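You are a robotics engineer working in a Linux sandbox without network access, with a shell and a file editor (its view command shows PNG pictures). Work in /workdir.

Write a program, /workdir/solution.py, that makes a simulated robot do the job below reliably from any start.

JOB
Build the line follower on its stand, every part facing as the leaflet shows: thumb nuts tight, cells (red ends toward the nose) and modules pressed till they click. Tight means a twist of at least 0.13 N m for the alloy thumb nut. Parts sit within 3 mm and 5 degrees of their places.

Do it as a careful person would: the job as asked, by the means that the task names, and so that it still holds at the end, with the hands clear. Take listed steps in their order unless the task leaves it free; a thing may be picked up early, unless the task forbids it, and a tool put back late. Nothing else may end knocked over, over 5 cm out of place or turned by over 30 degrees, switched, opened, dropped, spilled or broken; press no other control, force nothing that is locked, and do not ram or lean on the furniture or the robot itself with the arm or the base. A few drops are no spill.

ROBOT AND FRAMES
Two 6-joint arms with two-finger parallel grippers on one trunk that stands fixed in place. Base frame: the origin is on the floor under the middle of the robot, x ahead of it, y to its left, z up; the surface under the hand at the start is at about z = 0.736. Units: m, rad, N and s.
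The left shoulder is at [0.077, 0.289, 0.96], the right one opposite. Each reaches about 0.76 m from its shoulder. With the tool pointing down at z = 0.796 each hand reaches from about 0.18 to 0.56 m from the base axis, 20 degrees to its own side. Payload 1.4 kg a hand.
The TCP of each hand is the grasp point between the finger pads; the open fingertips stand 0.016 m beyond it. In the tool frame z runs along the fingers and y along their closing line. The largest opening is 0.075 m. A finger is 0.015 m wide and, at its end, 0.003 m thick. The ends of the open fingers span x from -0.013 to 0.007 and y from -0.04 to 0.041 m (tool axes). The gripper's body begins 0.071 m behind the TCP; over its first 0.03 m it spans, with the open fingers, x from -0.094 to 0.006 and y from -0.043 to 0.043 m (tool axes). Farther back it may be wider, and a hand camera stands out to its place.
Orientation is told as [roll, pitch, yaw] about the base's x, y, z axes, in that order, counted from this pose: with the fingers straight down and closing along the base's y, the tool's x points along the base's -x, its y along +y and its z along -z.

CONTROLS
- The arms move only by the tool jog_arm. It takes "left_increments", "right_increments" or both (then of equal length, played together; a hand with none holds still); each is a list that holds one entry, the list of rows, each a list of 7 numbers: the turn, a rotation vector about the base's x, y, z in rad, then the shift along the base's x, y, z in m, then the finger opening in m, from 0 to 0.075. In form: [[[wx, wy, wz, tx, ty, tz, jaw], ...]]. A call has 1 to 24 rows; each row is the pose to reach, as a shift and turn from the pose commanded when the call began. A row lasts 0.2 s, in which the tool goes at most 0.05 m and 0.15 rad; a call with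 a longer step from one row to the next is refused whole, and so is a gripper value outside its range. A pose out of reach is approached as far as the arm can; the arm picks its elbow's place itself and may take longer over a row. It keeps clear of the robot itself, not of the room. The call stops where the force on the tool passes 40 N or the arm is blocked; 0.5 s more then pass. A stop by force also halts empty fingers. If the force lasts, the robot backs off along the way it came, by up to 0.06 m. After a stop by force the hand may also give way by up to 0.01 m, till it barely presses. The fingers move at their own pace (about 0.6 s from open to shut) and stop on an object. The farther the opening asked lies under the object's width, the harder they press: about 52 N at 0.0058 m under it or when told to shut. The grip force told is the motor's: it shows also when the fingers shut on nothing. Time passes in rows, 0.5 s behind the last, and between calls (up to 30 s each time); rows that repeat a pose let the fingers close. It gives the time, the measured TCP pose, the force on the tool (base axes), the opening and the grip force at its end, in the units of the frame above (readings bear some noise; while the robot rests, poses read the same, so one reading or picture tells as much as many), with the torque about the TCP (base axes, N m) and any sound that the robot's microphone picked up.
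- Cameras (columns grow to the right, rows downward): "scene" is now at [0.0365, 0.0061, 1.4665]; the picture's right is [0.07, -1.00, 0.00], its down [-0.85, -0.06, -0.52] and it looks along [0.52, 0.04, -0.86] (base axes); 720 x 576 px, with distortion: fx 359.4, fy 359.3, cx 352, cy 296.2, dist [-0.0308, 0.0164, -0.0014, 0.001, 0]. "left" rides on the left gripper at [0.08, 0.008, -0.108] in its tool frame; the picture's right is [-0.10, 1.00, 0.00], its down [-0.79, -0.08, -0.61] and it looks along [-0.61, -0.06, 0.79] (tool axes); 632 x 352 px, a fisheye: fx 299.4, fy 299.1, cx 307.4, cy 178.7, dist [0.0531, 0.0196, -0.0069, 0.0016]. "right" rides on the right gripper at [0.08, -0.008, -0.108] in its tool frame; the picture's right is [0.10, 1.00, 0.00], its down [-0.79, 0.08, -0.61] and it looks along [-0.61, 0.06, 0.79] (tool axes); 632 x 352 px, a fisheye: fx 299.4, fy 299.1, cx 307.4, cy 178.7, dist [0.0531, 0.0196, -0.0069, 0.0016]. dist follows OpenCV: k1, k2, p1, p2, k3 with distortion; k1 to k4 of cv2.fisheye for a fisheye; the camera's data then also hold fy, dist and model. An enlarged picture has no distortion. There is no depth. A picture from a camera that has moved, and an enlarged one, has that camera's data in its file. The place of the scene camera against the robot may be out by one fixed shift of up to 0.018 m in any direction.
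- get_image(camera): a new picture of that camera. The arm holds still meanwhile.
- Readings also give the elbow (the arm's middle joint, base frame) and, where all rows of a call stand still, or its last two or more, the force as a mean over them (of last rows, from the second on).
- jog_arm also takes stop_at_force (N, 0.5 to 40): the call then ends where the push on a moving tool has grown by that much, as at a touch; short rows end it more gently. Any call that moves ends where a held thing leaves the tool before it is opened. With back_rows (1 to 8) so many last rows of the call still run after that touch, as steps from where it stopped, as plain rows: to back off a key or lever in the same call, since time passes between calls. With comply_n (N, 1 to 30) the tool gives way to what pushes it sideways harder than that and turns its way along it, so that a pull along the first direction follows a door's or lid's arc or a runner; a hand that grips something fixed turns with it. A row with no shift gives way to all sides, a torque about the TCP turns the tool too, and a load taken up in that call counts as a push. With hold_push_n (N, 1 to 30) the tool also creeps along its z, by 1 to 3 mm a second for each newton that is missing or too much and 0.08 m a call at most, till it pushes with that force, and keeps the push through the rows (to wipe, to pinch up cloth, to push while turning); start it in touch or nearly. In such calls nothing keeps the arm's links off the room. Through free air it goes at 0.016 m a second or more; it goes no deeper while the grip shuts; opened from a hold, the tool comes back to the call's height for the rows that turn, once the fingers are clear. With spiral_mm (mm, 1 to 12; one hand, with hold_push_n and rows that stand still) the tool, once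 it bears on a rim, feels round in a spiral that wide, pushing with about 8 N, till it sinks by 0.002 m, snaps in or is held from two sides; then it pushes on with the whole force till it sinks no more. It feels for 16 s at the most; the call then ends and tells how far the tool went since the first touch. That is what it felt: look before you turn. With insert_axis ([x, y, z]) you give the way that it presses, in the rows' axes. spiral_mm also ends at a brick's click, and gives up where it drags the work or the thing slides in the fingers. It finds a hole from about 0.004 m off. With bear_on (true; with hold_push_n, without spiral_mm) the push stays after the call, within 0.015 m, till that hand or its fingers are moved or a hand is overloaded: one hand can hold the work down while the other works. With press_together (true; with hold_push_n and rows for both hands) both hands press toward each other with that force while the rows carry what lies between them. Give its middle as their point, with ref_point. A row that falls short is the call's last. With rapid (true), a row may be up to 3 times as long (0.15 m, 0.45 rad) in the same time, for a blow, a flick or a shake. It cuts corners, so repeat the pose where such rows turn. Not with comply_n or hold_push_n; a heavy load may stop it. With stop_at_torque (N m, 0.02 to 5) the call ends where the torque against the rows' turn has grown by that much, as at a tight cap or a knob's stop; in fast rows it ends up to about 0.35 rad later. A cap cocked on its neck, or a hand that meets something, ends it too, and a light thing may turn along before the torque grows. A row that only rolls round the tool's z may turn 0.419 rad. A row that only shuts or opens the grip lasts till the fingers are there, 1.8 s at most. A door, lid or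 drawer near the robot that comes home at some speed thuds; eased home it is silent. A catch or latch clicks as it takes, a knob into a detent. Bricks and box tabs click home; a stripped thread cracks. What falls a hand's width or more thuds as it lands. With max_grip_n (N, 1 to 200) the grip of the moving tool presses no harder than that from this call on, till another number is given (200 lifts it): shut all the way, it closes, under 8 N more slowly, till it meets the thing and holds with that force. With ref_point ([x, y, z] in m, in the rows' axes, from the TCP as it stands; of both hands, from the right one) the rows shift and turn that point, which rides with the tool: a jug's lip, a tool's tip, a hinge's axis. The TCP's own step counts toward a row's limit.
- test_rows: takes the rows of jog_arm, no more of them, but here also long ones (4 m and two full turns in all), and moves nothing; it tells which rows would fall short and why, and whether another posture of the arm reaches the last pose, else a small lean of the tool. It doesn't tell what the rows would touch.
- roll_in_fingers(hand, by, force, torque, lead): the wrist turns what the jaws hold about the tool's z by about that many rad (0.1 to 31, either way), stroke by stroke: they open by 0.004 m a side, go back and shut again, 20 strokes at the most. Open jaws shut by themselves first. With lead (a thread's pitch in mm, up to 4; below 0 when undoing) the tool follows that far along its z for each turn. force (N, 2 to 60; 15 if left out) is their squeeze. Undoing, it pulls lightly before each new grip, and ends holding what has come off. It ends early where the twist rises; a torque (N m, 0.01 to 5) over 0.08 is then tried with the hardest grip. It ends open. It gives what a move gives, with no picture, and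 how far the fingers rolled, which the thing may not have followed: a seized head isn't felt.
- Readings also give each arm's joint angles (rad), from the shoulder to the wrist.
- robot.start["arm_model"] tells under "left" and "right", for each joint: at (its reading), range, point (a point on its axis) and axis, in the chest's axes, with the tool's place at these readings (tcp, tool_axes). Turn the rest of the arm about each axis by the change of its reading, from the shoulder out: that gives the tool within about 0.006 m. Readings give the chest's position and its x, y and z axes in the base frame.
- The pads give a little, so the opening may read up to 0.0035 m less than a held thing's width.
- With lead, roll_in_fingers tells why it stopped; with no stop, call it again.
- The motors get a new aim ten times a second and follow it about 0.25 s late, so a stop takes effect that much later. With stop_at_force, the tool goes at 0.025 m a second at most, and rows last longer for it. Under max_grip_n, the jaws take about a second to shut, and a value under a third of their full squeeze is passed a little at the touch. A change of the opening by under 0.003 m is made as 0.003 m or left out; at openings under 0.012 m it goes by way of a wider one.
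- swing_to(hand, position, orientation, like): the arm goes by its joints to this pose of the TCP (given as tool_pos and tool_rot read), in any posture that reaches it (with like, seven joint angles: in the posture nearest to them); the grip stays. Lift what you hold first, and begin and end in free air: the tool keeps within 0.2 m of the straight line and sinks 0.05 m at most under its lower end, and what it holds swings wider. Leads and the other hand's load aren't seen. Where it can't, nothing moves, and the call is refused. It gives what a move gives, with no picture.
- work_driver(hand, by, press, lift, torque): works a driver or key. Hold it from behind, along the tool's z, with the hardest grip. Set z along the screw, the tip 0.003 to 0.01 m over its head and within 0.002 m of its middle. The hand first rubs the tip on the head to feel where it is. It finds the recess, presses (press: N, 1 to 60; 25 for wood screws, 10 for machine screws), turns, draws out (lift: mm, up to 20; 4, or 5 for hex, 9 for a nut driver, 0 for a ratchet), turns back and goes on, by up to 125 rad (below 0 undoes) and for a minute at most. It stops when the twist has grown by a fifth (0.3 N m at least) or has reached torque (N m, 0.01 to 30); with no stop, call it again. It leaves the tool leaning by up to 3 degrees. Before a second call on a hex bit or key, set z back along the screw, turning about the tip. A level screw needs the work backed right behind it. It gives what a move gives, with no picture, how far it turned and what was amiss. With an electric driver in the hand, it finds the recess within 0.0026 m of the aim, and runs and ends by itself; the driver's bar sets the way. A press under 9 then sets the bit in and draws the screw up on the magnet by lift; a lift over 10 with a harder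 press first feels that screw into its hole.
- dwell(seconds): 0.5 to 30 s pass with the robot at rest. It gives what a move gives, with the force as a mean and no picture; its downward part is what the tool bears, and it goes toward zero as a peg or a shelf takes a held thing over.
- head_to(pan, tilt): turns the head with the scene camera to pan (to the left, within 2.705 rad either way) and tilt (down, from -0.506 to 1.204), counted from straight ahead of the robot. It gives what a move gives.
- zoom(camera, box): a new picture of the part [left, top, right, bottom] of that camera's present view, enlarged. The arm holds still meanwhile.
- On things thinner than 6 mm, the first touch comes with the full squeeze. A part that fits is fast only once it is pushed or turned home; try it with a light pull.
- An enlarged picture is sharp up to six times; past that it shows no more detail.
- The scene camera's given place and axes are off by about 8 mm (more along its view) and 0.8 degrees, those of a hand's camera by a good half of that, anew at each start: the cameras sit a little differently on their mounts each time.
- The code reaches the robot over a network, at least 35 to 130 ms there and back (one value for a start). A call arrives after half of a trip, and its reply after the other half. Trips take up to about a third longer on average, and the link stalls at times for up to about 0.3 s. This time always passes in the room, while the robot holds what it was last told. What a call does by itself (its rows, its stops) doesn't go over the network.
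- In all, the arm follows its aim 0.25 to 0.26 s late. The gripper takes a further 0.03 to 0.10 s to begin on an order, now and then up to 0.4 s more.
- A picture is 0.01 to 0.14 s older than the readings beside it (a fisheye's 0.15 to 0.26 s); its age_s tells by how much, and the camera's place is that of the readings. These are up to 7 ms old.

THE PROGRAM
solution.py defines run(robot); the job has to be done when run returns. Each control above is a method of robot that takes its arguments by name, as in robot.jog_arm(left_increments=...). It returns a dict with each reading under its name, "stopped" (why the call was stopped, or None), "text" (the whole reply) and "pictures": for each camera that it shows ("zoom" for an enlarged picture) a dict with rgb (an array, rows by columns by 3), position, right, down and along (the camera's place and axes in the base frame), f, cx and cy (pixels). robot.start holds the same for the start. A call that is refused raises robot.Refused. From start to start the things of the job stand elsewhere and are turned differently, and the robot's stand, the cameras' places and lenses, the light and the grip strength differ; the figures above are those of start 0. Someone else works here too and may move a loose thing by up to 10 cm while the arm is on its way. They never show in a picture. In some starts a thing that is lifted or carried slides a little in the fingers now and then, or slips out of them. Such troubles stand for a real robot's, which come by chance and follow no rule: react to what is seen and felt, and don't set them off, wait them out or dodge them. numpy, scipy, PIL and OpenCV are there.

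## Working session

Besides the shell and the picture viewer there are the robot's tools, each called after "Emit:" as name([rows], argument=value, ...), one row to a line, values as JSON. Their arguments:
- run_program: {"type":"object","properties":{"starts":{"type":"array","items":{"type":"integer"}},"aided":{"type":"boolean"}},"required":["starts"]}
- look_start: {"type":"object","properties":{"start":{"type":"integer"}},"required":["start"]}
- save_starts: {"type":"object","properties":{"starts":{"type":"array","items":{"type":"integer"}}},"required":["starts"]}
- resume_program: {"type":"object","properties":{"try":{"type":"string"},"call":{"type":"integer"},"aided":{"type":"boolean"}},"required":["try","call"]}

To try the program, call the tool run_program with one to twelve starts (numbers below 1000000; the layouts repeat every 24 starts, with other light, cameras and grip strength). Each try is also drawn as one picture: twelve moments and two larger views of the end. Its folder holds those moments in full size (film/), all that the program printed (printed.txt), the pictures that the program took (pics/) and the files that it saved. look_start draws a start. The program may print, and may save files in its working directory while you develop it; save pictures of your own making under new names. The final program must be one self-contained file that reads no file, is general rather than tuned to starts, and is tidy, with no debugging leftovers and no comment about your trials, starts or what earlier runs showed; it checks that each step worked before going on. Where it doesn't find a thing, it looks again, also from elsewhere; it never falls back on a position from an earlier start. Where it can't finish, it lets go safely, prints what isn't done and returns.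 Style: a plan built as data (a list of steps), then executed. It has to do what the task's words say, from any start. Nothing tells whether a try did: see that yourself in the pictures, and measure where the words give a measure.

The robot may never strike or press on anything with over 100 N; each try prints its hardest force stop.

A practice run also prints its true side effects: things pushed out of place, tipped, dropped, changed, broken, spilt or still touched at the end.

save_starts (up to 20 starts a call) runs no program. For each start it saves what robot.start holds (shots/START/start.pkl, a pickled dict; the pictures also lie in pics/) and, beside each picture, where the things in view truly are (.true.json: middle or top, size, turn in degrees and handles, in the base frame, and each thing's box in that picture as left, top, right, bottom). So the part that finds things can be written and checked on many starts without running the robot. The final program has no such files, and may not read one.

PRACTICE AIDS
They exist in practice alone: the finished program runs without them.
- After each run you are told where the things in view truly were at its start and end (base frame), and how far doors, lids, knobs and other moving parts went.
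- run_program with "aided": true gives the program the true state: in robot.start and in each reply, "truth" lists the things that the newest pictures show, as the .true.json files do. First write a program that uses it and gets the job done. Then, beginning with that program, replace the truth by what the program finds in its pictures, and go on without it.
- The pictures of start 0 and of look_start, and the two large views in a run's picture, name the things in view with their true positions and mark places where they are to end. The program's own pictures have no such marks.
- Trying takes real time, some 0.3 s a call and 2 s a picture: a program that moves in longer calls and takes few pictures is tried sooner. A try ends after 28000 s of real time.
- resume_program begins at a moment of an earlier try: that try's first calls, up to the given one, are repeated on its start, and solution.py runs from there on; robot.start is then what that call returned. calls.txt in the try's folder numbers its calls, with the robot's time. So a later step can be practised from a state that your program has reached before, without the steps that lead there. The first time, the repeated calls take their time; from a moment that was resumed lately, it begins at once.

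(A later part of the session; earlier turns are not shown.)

View /workdir/pics/m1.png

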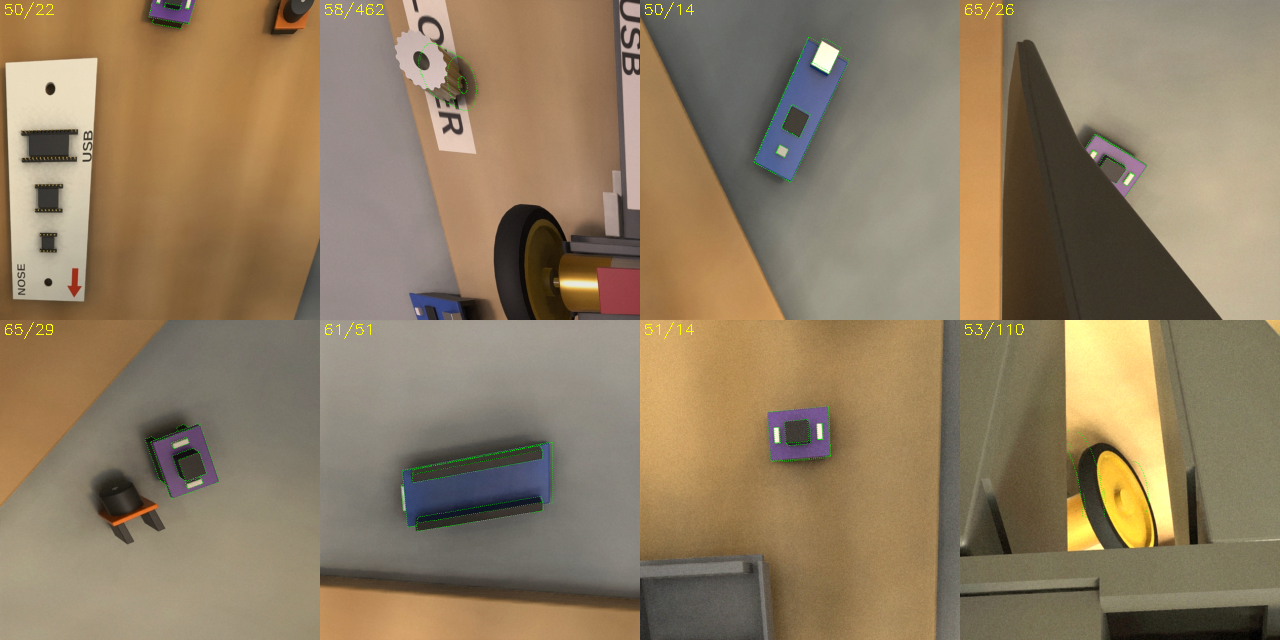

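```bash
cd /workdir/dev; wc src/*
```

```text
   119    434   3231 src/a_math.py
    80    514   3861 src/b_solid.py
   211   1522  10340 src/c_kit.py
   279   1798  14542 src/d_vision.py
   362   2151  17605 src/e_arm.py
   168    987   8774 src/f_eye.py
   109    772   5919 src/g_room.py
   272   1864  15044 src/g_sight.py
   167   1026   8998 src/h_world.py
   144    957   7774 src/i_search.py
   265   2050  15836 src/j_grips.py
   126    757   6290 src/k_handle.py
   140    882   6816 src/l_fit.py
   117    745   6504 src/m_nut.py
   193   1063   8717 src/n_plan.py
  2752  17522 140251 total
```

```bash
cd /workdir/dev; cat src/h_world.py src/i_search.py src/n_plan.py
```

```text
# ----------------------------------------------------------------------------
# What is known of the bench, and getting about above it
# ----------------------------------------------------------------------------

FOLDED = np.array([0.3, -0.5, 0.2, 1.4, 0, 0])
STRAY_HEIGHT = 0.02


@dataclass(eq=False)
class Part:
    kind: str
    pose: np.ndarray
    fitted: str = ""
    on_rest: bool = False
    on_chassis: bool = False
    thread: float = 0.0
    match: float = 1.0

    @property
    def solid(self):
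        return SOLIDS[self.kind]

    @property
    def body(self):
        return self.solid, self.pose

    @property
    def middle(self):
        return apply(self.pose, self.solid.middle)


class Workshop:
    """The two hands and the parts that lie about or are fitted; a held part belongs to its hand."""

    def __init__(self, robot):
        self.robot = robot
        board, match = find_board(robot.zoom(camera="scene", box=[0, 0, 720, 576])["pictures"]["zoom"])
        say('board', match, '')  #D
        self.hands = [Hand(robot, name, board) for name in ("left", "right")]
        self.fixtures = [(BENCH, np.eye(4)), (CHASSIS, np.eye(4))]
        self.room = [(WALLS, np.eye(4)), (PLINTH, inverse(board))]
        self.ground = Terrain(self.fixtures + self.room)
        self.parts = [Part(kind, pose, on_rest=True) for kind, pose in RESTS]
        self.lost = [Part(kind, None) for kind in LOOSE]
        self.working = None
        globals()['SHOP'] = self  #D

    def landmarks(self, without=None):
        return self.fixtures + [part.body for part in self.parts if (part.fitted or part.on_rest) and part is not without]

    def clutter(self, without=None):
        return [part.body for part in self.parts if not (part.fitted or part.on_rest) and part is not without]

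    def look(self, hand, point, width):
        """A view round a point, with its camera's pose corrected by the landmarks in it.

        The chassis has some play on its stand, so close views of it leave the bench out and count for more.
        """
        view, landmarks = hand.view(point, width), self.landmarks()
        close = int(width < 0.21 and np.all(np.abs(point - CHASSIS.middle) < CHASSIS.high - CHASSIS.middle + [0, 0, 0.03]))
        before = hand.pose  #D
        fit = hand.orient(view, landmarks[close:], landmarks[:close] + self.clutter() + self.room, 8 if close else 1)
        say('  look', fit.match, int(fit.support), fmt(difference(hand.pose, before)))  #D
        if not hand.held: snap('look', view, self.landmarks(), self.clutter() + hand.bodies())  #D
        return view

    def terrain(self, without=None):
        return Terrain([part.body for part in self.parts if part is not without], self.ground)

    def other(self, hand):
        return self.hands[hand is self.hands[0]]

    def folded(self, hand):
        return FOLDED * [hand.side, 1, 1, 1, 1, 1]

    def headroom(self, hand, q, terrain):
        """How far a hand, its load and its arm stay from everything, with margins fit for travel."""
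        calibration, other = hand.calibration, self.other(hand)
        tool, spine = calibration.modelled(q), arm_spine(calibration, q)
        points = [opened(FINGERTIPS[::3], hand.jaw), opened(FINGER_ROOTS[::3], hand.jaw), HAND_BODY[::2]]
        if hand.held:
            points.append(apply(hand.hold, skin(hand.held.solid, 0.015)))
        points = apply(tool, np.vstack(points))
        theirs = np.vstack([arm_spine(other.calibration, other.q), apply(other.pose, [[0, 0, -0.02], [0.08, 0, -0.11]])])
        ours = np.concatenate([spine, points[..., ::12, :]], axis=-2)
        apart = np.linalg.norm(ours[..., None, :] - theirs, axis=-1).min((-1, -2)) - 0.11
        return np.minimum.reduce([terrain.clearance(points, 14), points[..., 2].min(-1) - STRAY_HEIGHT, apart,
                                  terrain.clearance(spine, ARM_RADIUS + 10) - ARM_RADIUS * MM])

    def way_up(self, hand, q, terrain):
        """Joint angles, from these straight up until the hand is above its surroundings."""
        pose = hand.calibration.pose(q)
        path = np.array([q] + [hand.joints(shift(z=0.015 * k) @ pose) for k in range(1, 7)])
        possible = np.all((path > JOINT_LOW - [0, 0, 0.1, 0, 0, 0]) & (path < JOINT_HIGH), axis=1)
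        path = path[:1 + np.cumprod(possible[1:]).sum()]
        return list(path[:1 + np.argmax(np.minimum(self.headroom(hand, path, terrain), 0.008) - 1e-4 * np.arange(len(path)))])

    def route(self, hand, start, end, terrain):
        """The shortest clear one of many arched ways between two postures, as a function of the share gone."""
        random = np.random.default_rng(0)
        lift = np.linalg.lstsq(jacobian((start + end) / 2, forward((start + end) / 2)[:3, 3])[3:, :4], UP, rcond=0.05)[0]
        bulges = [np.r_[lift * height, 0, 0] for height in np.arange(0, 0.2, 0.02)]
        bulges += [(self.folded(hand) - (start + end) / 2) * random.random() * [0, 1, 1, 1, 1, 0]
                   + random.normal(0, 0.15, 6) for _ in range(200)]

        def way(bulge, shares):
            arch = np.sqrt(np.sin(np.pi * np.clip(shares, 0, 1))) * np.minimum(1, 8 * np.minimum(shares, 1 - shares))
            return start + np.outer(shares, end - start) + np.outer(arch, bulge)

        first, last = (self.headroom(hand, q, terrain) for q in (start, end))
        for bulge in sorted(bulges, key=norm):
            q = way(bulge, np.linspace(0, 1, 41))
            at = forward(q)[:, :3, 3]
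            needed = np.minimum.reduce([first + 0.2 * np.linalg.norm(at - at[0], axis=1), np.full(len(q), 0.02),
                                        last + 0.2 * np.linalg.norm(at - at[-1], axis=1)]) - 0.003
            allowed = (np.all(q > np.minimum.reduce([JOINT_LOW, start, end]) - 1e-6)
                       and np.all(q < np.maximum.reduce([JOINT_HIGH, start, end]) + 1e-6))
            if allowed and np.all(self.headroom(hand, q, terrain) > needed):
                return partial(way, bulge)
        raise Trouble(f"the {hand.hand} hand finds no clear way")

    def travel(self, hand, q):
        """Take a hand to a posture: up out of any nook, over, and down into the new one."""
        other = self.other(hand)
        if norm(other.q - self.folded(other)) > 0.3 and norm(q - self.folded(hand)) > 0.3:
            self.travel(other, self.folded(other))
        if self.working is not hand:
            self.working = hand
            hand.swing(hand.aim)
        terrain = self.terrain()
        near = difference(hand.calibration.pose(q), hand.pose)
        if norm(near[3:5]) < 0.004 and norm(near[:3]) < 0.06:
            path = hand.line(hand.calibration.pose(q), 0.012)
        else:
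            up, down = self.way_up(hand, hand.q, terrain), self.way_up(hand, q, terrain)[::-1]
            way = self.route(hand, up[-1], down[0], terrain)
            shares = np.linspace(0, 1, 101)
            poses = forward(way(shares))
            steps = np.linalg.norm(difference(poses[1:], poses[:-1]).reshape(-1, 2, 3), axis=2) / [0.3, 0.06]
            gone = np.r_[0, np.cumsum(steps.max(1) + 1e-6)]
            eased = (1 - np.cos(np.linspace(0, np.pi, int(1.3 * gone[-1]) + 4)[1:])) / 2
            path = [*up[1:], *way(np.interp(eased * gone[-1], gone, shares)), *down[len(down) == 1:]]
        reply = hand.follow(path, rapid=True)
        say('  travel', hand.hand, len(path), 'to', hand.pose[:3, 3] / MM, 'miss', fmt(difference(hand.pose, hand.calibration.pose(q))), reply['stopped'])  #D
        if reply["stopped"]:
            raise Trouble(f"the {hand.hand} hand was stopped on its way: {reply['stopped']}")

    def viewpoint(self, point, distance, hands, slant=0.0, shun=()):
        """A hand and a posture whose camera looks down on a point, from another side than the shunned places."""
        turns = np.array([rot_z(azimuth) @ rot_x(np.pi - tilt) @ rot_z(roll) @ rot_x(-0.42)
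                          for azimuth in np.arange(12) * np.pi / 6 for tilt in np.radians([8, 20, 32, 44])
                          for roll in np.arange(12) * np.pi / 6])
        sights = turns @ rot_x(0.42)[:, 2]
        cameras = frame(turns, point - distance * sights)
        terrain, choices = self.terrain(), []
        for hand in hands:
            q = hand.calibration.rough_joints(cameras @ inverse(hand.mount))
            cost = 3 * np.abs(np.arccos(-sights[:, 2]) - slant) + 0.15 * np.abs(q - hand.q).max(1) + strain(q)
            for place in shun:
                cost += 2 * np.exp(-np.sum((sights - unit(point - place)) ** 2, axis=1) / 0.4 ** 2)
            margin = 0.015 + 3 * np.sqrt(hand.calibration.doubt(hand.q)[5, 5])
            good = np.flatnonzero(strain(q) < 1)
            good = good[self.headroom(hand, q[good], terrain) > min(margin, 0.06)]
            choices += [(cost[k], hand, q[k]) for k in good]
        if not choices:
            raise Trouble("no camera can be brought to look there")
        return min(choices, key=lambda choice: choice[0])[1:]
# ----------------------------------------------------------------------------
# Searching for parts
# ----------------------------------------------------------------------------

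SEARCH_GRID = np.mgrid[-0.58:0.585:0.01, -0.34:0.285:0.01, 0:0.005:0.01][..., 0].transpose(1, 2, 0)
SURVEY_DISTANCE = 0.29


def study(shop, hand, place, kinds, width, part=None):
    """Take a close view of a place and tell what lies there; a known part is first tried where it should be."""
    view = hand.view(place, width)
    others = shop.landmarks(part) + [known.body for known in shop.parts if known is not part and not known.fitted
                                     and not known.on_rest] + hand.bodies()
    scale = max(2, round(view.f * MM / norm(place - view.pose[:3, 3])))
    novelty, terrain = Novelty(view, others, scale, 15), shop.terrain(part)
    expected = part and confirm(novelty, others, part.kind, part.pose, terrain)
    findings = [expected] if part else []
    if not (part and part.on_rest and expected.match > 0.48):
        findings += identify(novelty, others, place, kinds, terrain)
    for found in findings[:2]:
        findings += [confirm(novelty, others, found.kind, pose, terrain) for pose in overturned(found.kind, found.pose)]
    best = max(findings, key=lambda found: found.worth * (1.06 if found is expected else 1), default=None)
    say('study', place / MM, [(f.kind[:4], int(np.degrees(np.arccos(np.clip(f.pose[2, 2], -1, 1)))), int(max(f.evidence, -9999)), int(f.area), round(float(f.match), 2)) for f in ([best] + findings[:3] if best else [])])  #D
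    snap('study', view, [(SOLIDS[best.kind], best.pose)] if best else others, others)  #D
    if not (best and best.sound):
        best = expected if part and expected.match > 0.48 and expected.shown > 0.4 and expected.worth > 0.6 * best.worth else None
    if best is None:
        return None
    if best.kind == "buzzer":
        best.pose = turned_buzzer(view, best.pose, others, (part or best).pose)
    return best


def turned_buzzer(view, pose, others, earlier):
    """A buzzer looks alike after a quarter turn but for its strips; where they do not show, the earlier pose decides."""
    across, along = strip_gap(view, pose, others)
    say('strips', across, along)  #D
    wrong = across > along + 0.06 if across else along < 0.04 if along else abs(pose[:3, 0] @ earlier[:3, 0]) < 0.7
    return pose @ frame(rot_z(np.pi / 2)) if wrong else pose


def take_stock(shop, hand, view):
    """Find lost parts where they last were or among what stands out in a wide view; gives the search grid's cells that it covers."""
    novelty = Novelty(view, shop.landmarks() + shop.clutter() + shop.room + hand.bodies(), 2, 8)

    def in_sight(points):
        x, y, z = np.moveaxis(apply(inverse(view.pose), points), -1, 0)
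        return (np.abs(x) < 0.85 * z) & (y > -1.4 * z) & (np.linalg.norm(points - view.pose[:3, 3], axis=-1) < 0.42)

    strayed = [part for part in shop.lost if part.pose is not None]
    for part in strayed:
        if in_sight(part.middle):
            regain(shop, study(shop, hand, part.middle, [], part.solid.span + 0.06, part))
    for _, spot in novelty.spots({MAIN_COLOURS[part.kind] for part in strayed if part.kind in MAIN_COLOURS})[:16]:
        known = any(np.min(np.linalg.norm(apply(part.pose, outer_points(part.kind))[:, :2] - spot[:2], axis=1)) < 0.009
                    for part in shop.parts)
        if shop.lost and in_sight(spot) and not known:
            kinds = {part.kind for part in shop.lost + shop.parts if not (part.fitted or part.on_rest)}
            regain(shop, study(shop, hand, spot, sorted(kinds), 0.1 if kinds <= set(LOOSE) else 0.2))
    open_ground = cv2.erode((novelty.depth > 0.15).astype(np.uint8), np.ones((9, 9))) > 0
    pixels = view.project(SEARCH_GRID + [0, 0, 0.005])
    at = tuple(np.clip(pixels / 2, 0, np.array(novelty.shape[::-1]) - 1).astype(int).T[::-1].transpose(0, 2, 1))
    unhidden = np.linalg.norm(novelty.points[at] - SEARCH_GRID, axis=-1) < 0.03
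    return view.inside(pixels, 10) & open_ground[at] & unhidden & in_sight(SEARCH_GRID)


def survey(shop, hand, q, point):
    hand.jaw = 0.015
    shop.travel(hand, q)
    view = shop.look(hand, point, 0.66)
    if not view.oriented and len(hand.calibration.sightings) < 3:
        return np.zeros(SEARCH_GRID.shape[:2], bool)
    return take_stock(shop, hand, view)


def search(shop, first_views=()):
    """Look, from ever new places, where lost parts are likeliest to be, until all are found."""
    free = within_reach(SEARCH_GRID) & (Terrain([], shop.ground).height(SEARCH_GRID) < 0.01)
    x, y = SEARCH_GRID[..., 0], SEARCH_GRID[..., 1]
    hope = np.where((np.abs(x) < 0.51) & (y > -0.29) & (y < 0.18), 1.0, 0.15)
    for part in shop.lost:
        if part.pose is not None:
            hope += 20 * np.exp(-np.sum((SEARCH_GRID - part.middle)[..., :2] ** 2, axis=-1) / 0.11 ** 2)
    hope, cameras = hope * free, []
    for hand, point in first_views:
        hope[survey(shop, hand, shop.viewpoint(point, SURVEY_DISTANCE, [hand])[1], point)] *= 0.05
    for turn in range(16):
        if not shop.lost:
            return
        point = SEARCH_GRID[np.unravel_index(np.argmax(cv2.GaussianBlur(hope, (0, 0), 5) * free), hope.shape)]
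        hope *= 1 - 0.5 * np.exp(-np.sum((SEARCH_GRID - point) ** 2, axis=-1) / 0.06 ** 2)
        try:
            hand, q = shop.viewpoint(point, SURVEY_DISTANCE - 0.05 * (turn > 5), shop.hands, 0.4 * (turn > 5), cameras)
        except Trouble:
            continue
        hope[survey(shop, hand, q, point)] *= 0.05
        cameras = cameras[-3:] + [hand.camera[:3, 3]]


def lose(shop, part):
    if part in shop.parts:
        shop.parts.remove(part)
    shop.lost.append(Part(part.kind, part.pose))


def regain(shop, found):
    """A finding takes the place of a lost part of its kind, or else of one that was seen less surely."""
    if found is None:
        return
    for stock in (shop.lost, shop.parts):
        rivals = [part for part in stock if part.kind == found.kind and (stock is shop.lost or part.match < found.match - 0.1)]
        if rivals:
            stock.remove(min(rivals, key=lambda part: part.match))
            shop.parts.append(Part(found.kind, found.pose, match=found.match))
            return


def locate(shop, hand, part, guesses):
    """Find a part on the chassis from guesses of its pose; tells whether it shows."""
    others = [known.body for known in shop.parts if known is not part] + shop.fixtures
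    view = shop.look(hand, part.middle, max(0.13, part.solid.span + 0.04))
    others += hand.bodies(view.pose @ inverse(hand.mount))
    fits = [(fit_edges([view], [(part.solid, start)], others, part.middle, stiffness(1.5 * DEG, MM), (12, 6, 3), spacing=4), start)
            for start in guesses]
    fit, start = max(fits, key=lambda item: item[0].match)
    say('  located', part.kind, fit.match, fmt(twist_of(fit.motion @ start @ inverse(guesses[0]), part.middle)))  #D
    snap('located', view, [(part.solid, fit.motion @ start)], others)  #D
    if fit.match > 0.4:
        part.pose = fit.motion @ start
    return fit.match > 0.4


def check_on(shop, hand, part):
    """Look at a part that a hand hovers over; it counts as lost if it is not there."""
    wide = shop.look(hand, part.middle, 0.4)
    if part.on_chassis and locate(shop, hand, part, [part.pose]):
        return
    kinds = sorted({other.kind for other in [part, *shop.lost]})
    found = study(shop, hand, part.middle, kinds, max(0.11, part.solid.span + 0.05), part)
    if not found or found.kind != part.kind:
        lose(shop, part)
        take_stock(shop, hand, wide)
        raise Trouble(f"the {part.kind} is no longer where it was")
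    part.pose, part.match = found.pose, 1.0
# ----------------------------------------------------------------------------
# The plan, in the order of the leaflet, and its execution
# ----------------------------------------------------------------------------


@dataclass(frozen=True)
class Step:
    """A part, its seat (mm and degrees) on the chassis or on an earlier step's part, the gates on its way and how it is made fast."""
    name: str
    kind: str
    base: "Step | None"
    seat: tuple
    gates: tuple
    fastening: str = "none"


NEAR_BED, FAR_BED = ((Gate(26, (2, 1.5), (2, 2, 2), (0, 3 * side), beyond=0),
                      Gate(7.5, (0.8, 0.5), (1, 3, 1), (0, -0.2 * side), beyond=0)) for side in SIDES)
BAR_POSTS = (Gate(17.2, (0.6, 0.6), (1.5, 1.5, 1.5), beyond=1), Gate(6, (0.6, 1), (1.5, 1.5, 1.5), beyond=1))
STUD = (Gate(6.5, (0.55, 0.55), (2, 2, 3)),)
CELL_HOLDER = (Gate(15, (0.6, 1.5), (4, 1.5, 1.5), (-0.7, 0)), Gate(9.4, (0.4, 0.9), (4, 1, 1), (0.2, 0), 0.8))
TWO_STUDS = (Gate(14, (0.7, 0.7), (1.5, 0.8, 0.45)),)
SOCKET = (Gate(3.5, (0.45, 0.7), (1.2, 1.2, 1.2)),)

DECK = Step("upper deck", "deck", None, (12, 0, 54, 0), TWO_STUDS)
PLAN = [
    Step("near drive unit", "drive unit", None, (114, -8.4, 36.5, 0), NEAR_BED),
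    Step("far drive unit", "drive unit", None, (114, 8.4, 36.5, 180), FAR_BED),
    Step("clamp bar", "clamp bar", None, (114, 0, 48.8, 0), BAR_POSTS),
    Step("nut on the clamp bar", "thumb nut", None, (114, 0, 54.8, 0), STUD, "screw"),
    Step("far cell", "cell", None, (12.25, 17.5, 35, 0), CELL_HOLDER, "click"),
    Step("near cell", "cell", None, (12.25, -17.5, 35, 0), CELL_HOLDER, "click"),
    DECK,
    Step("front nut on the deck", "thumb nut", None, (-48, 0, 57, 0), STUD, "screw"),
    Step("rear nut on the deck", "thumb nut", None, (72, 0, 57, 0), STUD, "screw"),
    Step("buzzer", "buzzer", DECK, (-31, 0, 5.5, 0), SOCKET, "click"),
    Step("driver", "driver", DECK, (-2, 0, 5.5, 0), SOCKET, "click"),
    Step("controller", "controller", DECK, (29, 0, 5.5, 0), SOCKET, "click"),
    Step("range sensor", "range sensor", None, (-78.1, 0, 26.5, 0), SOCKET, "click"),
    Step("far line sensor", "line sensor", None, (-114.1, 29, 26.5, 0), SOCKET, "click"),
    Step("near line sensor", "line sensor", None, (-114.1, -29, 26.5, 0), SOCKET, "click"),
]
TRIES = 8


def fitted_in(shop, step):
    return next((part for part in shop.parts if part.fitted == step.name), None)


def seat_of(shop, step):
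    seat = frame(rot_z(step.seat[3] * DEG), np.array(step.seat[:3]) * MM)
    if step.base is None:
        return seat
    base = fitted_in(shop, step.base)
    return (base.pose if base else seat_of(shop, step.base)) @ seat


def bring_forward(shop):
    """Parts that the growing robot would put out of reach are first laid in front of it."""
    for part in [part for part in shop.parts if not part.on_rest and part.middle[1] > 0]:
        last = max(k for k, step in enumerate(PLAN) if step.kind == part.kind)
        now, later = (Journey(shop, part, seat_of(shop, PLAN[last])) for _ in range(2))
        later.terrain = Terrain([(SOLIDS[step.kind], seat_of(shop, step)) for step in PLAN[:last]], now.terrain)
        if abs(part.middle[0]) < 0.22 and not later.any_start().cost < now.any_start().cost + 1:
            hand = pick_up(shop, now)
            pose, _, opening = now.next_stop(hand, aside=True)
            put_down(shop, hand, pose, opening)


def fetch(shop, step, seat):
    """Take up a part for a seat, with stops for a new grip if need be; gives the hand, the part's pose in the seat and the opening there."""
    journeys = [Journey(shop, part, seat) for part in shop.parts if part.kind == step.kind and not part.fitted]
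    if not journeys:
        raise Trouble(f"no {step.kind} is to be found")
    journey = min(journeys, key=lambda journey: (not journey.part.on_chassis, journey.best_start().cost))
    for _ in range(6):
        hand = pick_up(shop, journey)
        pose, arrived, opening = journey.next_stop(hand)
        if arrived:
            return hand, pose, opening
        put_down(shop, hand, pose, opening)
    raise Trouble(f"the {step.kind} cannot be turned the right way up")


def sits(shop, hand, part, pose):
    """Whether a part is seen in its seat, from where the hand is or else from two other places."""
    cameras = []
    for turn in range(3):
        if turn:
            hand, q = shop.viewpoint(part.middle, 0.19, shop.hands, 0.5, cameras)
            shop.travel(hand, q)
        cameras.append(hand.camera[:3, 3])
        if locate(shop, hand, part, [pose, part.pose, *overturned(part.kind, pose)]):
            level = nearest_likeness(part.kind, pose, part.pose)
            miss = twist_of(part.pose @ inverse(level), part.middle)
            if norm(miss[3:]) < 2.8 * MM and norm(miss[:3]) < 4.8 * DEG:
                part.pose = motion(miss * [0, 0, 1, 1, 1, 0], part.middle) @ level
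                return True
    return False


def carry_out(shop, step):
    """Bring a part to its seat, make it fast and see that it sits."""
    seat, part = seat_of(shop, step), fitted_in(shop, step)
    if part is None:
        hand, pose, opening = fetch(shop, step, seat)
        checkpoint('held', shop)  #D
        hand.held.thread = THREAD * (step.fastening == "screw")
        pose = shift(z=hand.held.thread) @ pose
        insert(shop, hand, pose, step.gates)
        if step.fastening == "click":
            press_home(shop, hand, pose, step.gates[-1])
        else:
            bed_down(hand, pose, step.gates[-1])
        part = let_go(shop, hand, opening)
        part.on_chassis = True
        withdraw(hand)
        if not sits(shop, hand, part, pose):
            if step.fastening != "click":
                raise Trouble(f"the {step.kind} does not sit right")
            print(f"The {step.name} has clicked, but is not seen to sit right.")
            part.pose = pose
        part.fitted = step.name
    if step.fastening == "screw" and not sits(shop, Spanner(shop, part, seat).tighten(), part, nearest_likeness(part.kind, seat, part.pose)):
        raise Trouble("the thumb nut is not all the way down")


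def recover(shop):
    """After a trouble, get both hands empty and clear."""
    for hand in shop.hands:
        if hand.held and hand.empty:
            lose(shop, hand.give_up())
        elif hand.held:
            pose, _, opening = Journey(shop, hand.held, hand.load).next_stop(hand, aside=True)
            put_down(shop, hand, pose, opening)
        elif hand.gap > hand.jaw + 0.002:
            hand.grip(min(hand.gap + 0.008, OPEN))
        way = shop.way_up(hand, hand.q, shop.terrain())[1:]
        if way and hand is shop.working:
            hand.follow(way)


def attempt(shop, action):
    """Try an action again and again, with things put in order after each trouble; gives the last trouble if all fail.

    A hand that was held up has learnt a false friction, which is forgotten, and it shuns that pose from then on.
    """
    trouble, frictions = None, {hand: hand.friction.values for hand in shop.hands}
    for _ in range(TRIES):
        try:
            if trouble:
                recover(shop)
                search(shop)
            return action(shop)
        except (Trouble, shop.robot.Refused, ValueError) as error:
            say('TROUBLE', error if isinstance(error, Trouble) else traceback.format_exc()[-700:], show=True)  #D
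            trouble, hand = error, shop.working
            if hand:
                hand.friction.values, hand.mishaps = frictions[hand], (*hand.mishaps, hand.pose)
    return trouble


def learn_mounts(shop):
    for hand in shop.hands:
        hand.learn_mount()


def find_parts(shop):
    search(shop, [(hand, np.array([-x * hand.side, y, 0])) for hand in shop.hands[::-1]
                  for x, y in ((0.12, -0.08), (0.38, -0.12), (0.25, 0.07))])


def stand_clear(shop):
    recover(shop)
    for hand in sorted(shop.hands, key=lambda hand: hand is not shop.working):
        shop.travel(hand, shop.folded(hand))


def run(robot):
    shop, steps = Workshop(robot), list(PLAN)
    trouble = attempt(shop, learn_mounts) or attempt(shop, find_parts)
    checkpoint('ready', shop)  #D
    if not trouble:
        attempt(shop, bring_forward)
    while steps and not trouble:
        say('=== STEP', len(PLAN) - len(steps), steps[0].name)  #D
        trouble = attempt(shop, partial(carry_out, step=steps[0]))
        checkpoint(f'after{len(PLAN) - len(steps)}', shop)  #D
        steps = steps if trouble else steps[1:]
    if steps:
        print(f"Stopped because {trouble}. Not done: {', '.join(step.name for step in steps)}.")
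    if attempt(shop, stand_clear):
        print("Not done: the hands could not be drawn back.")
```

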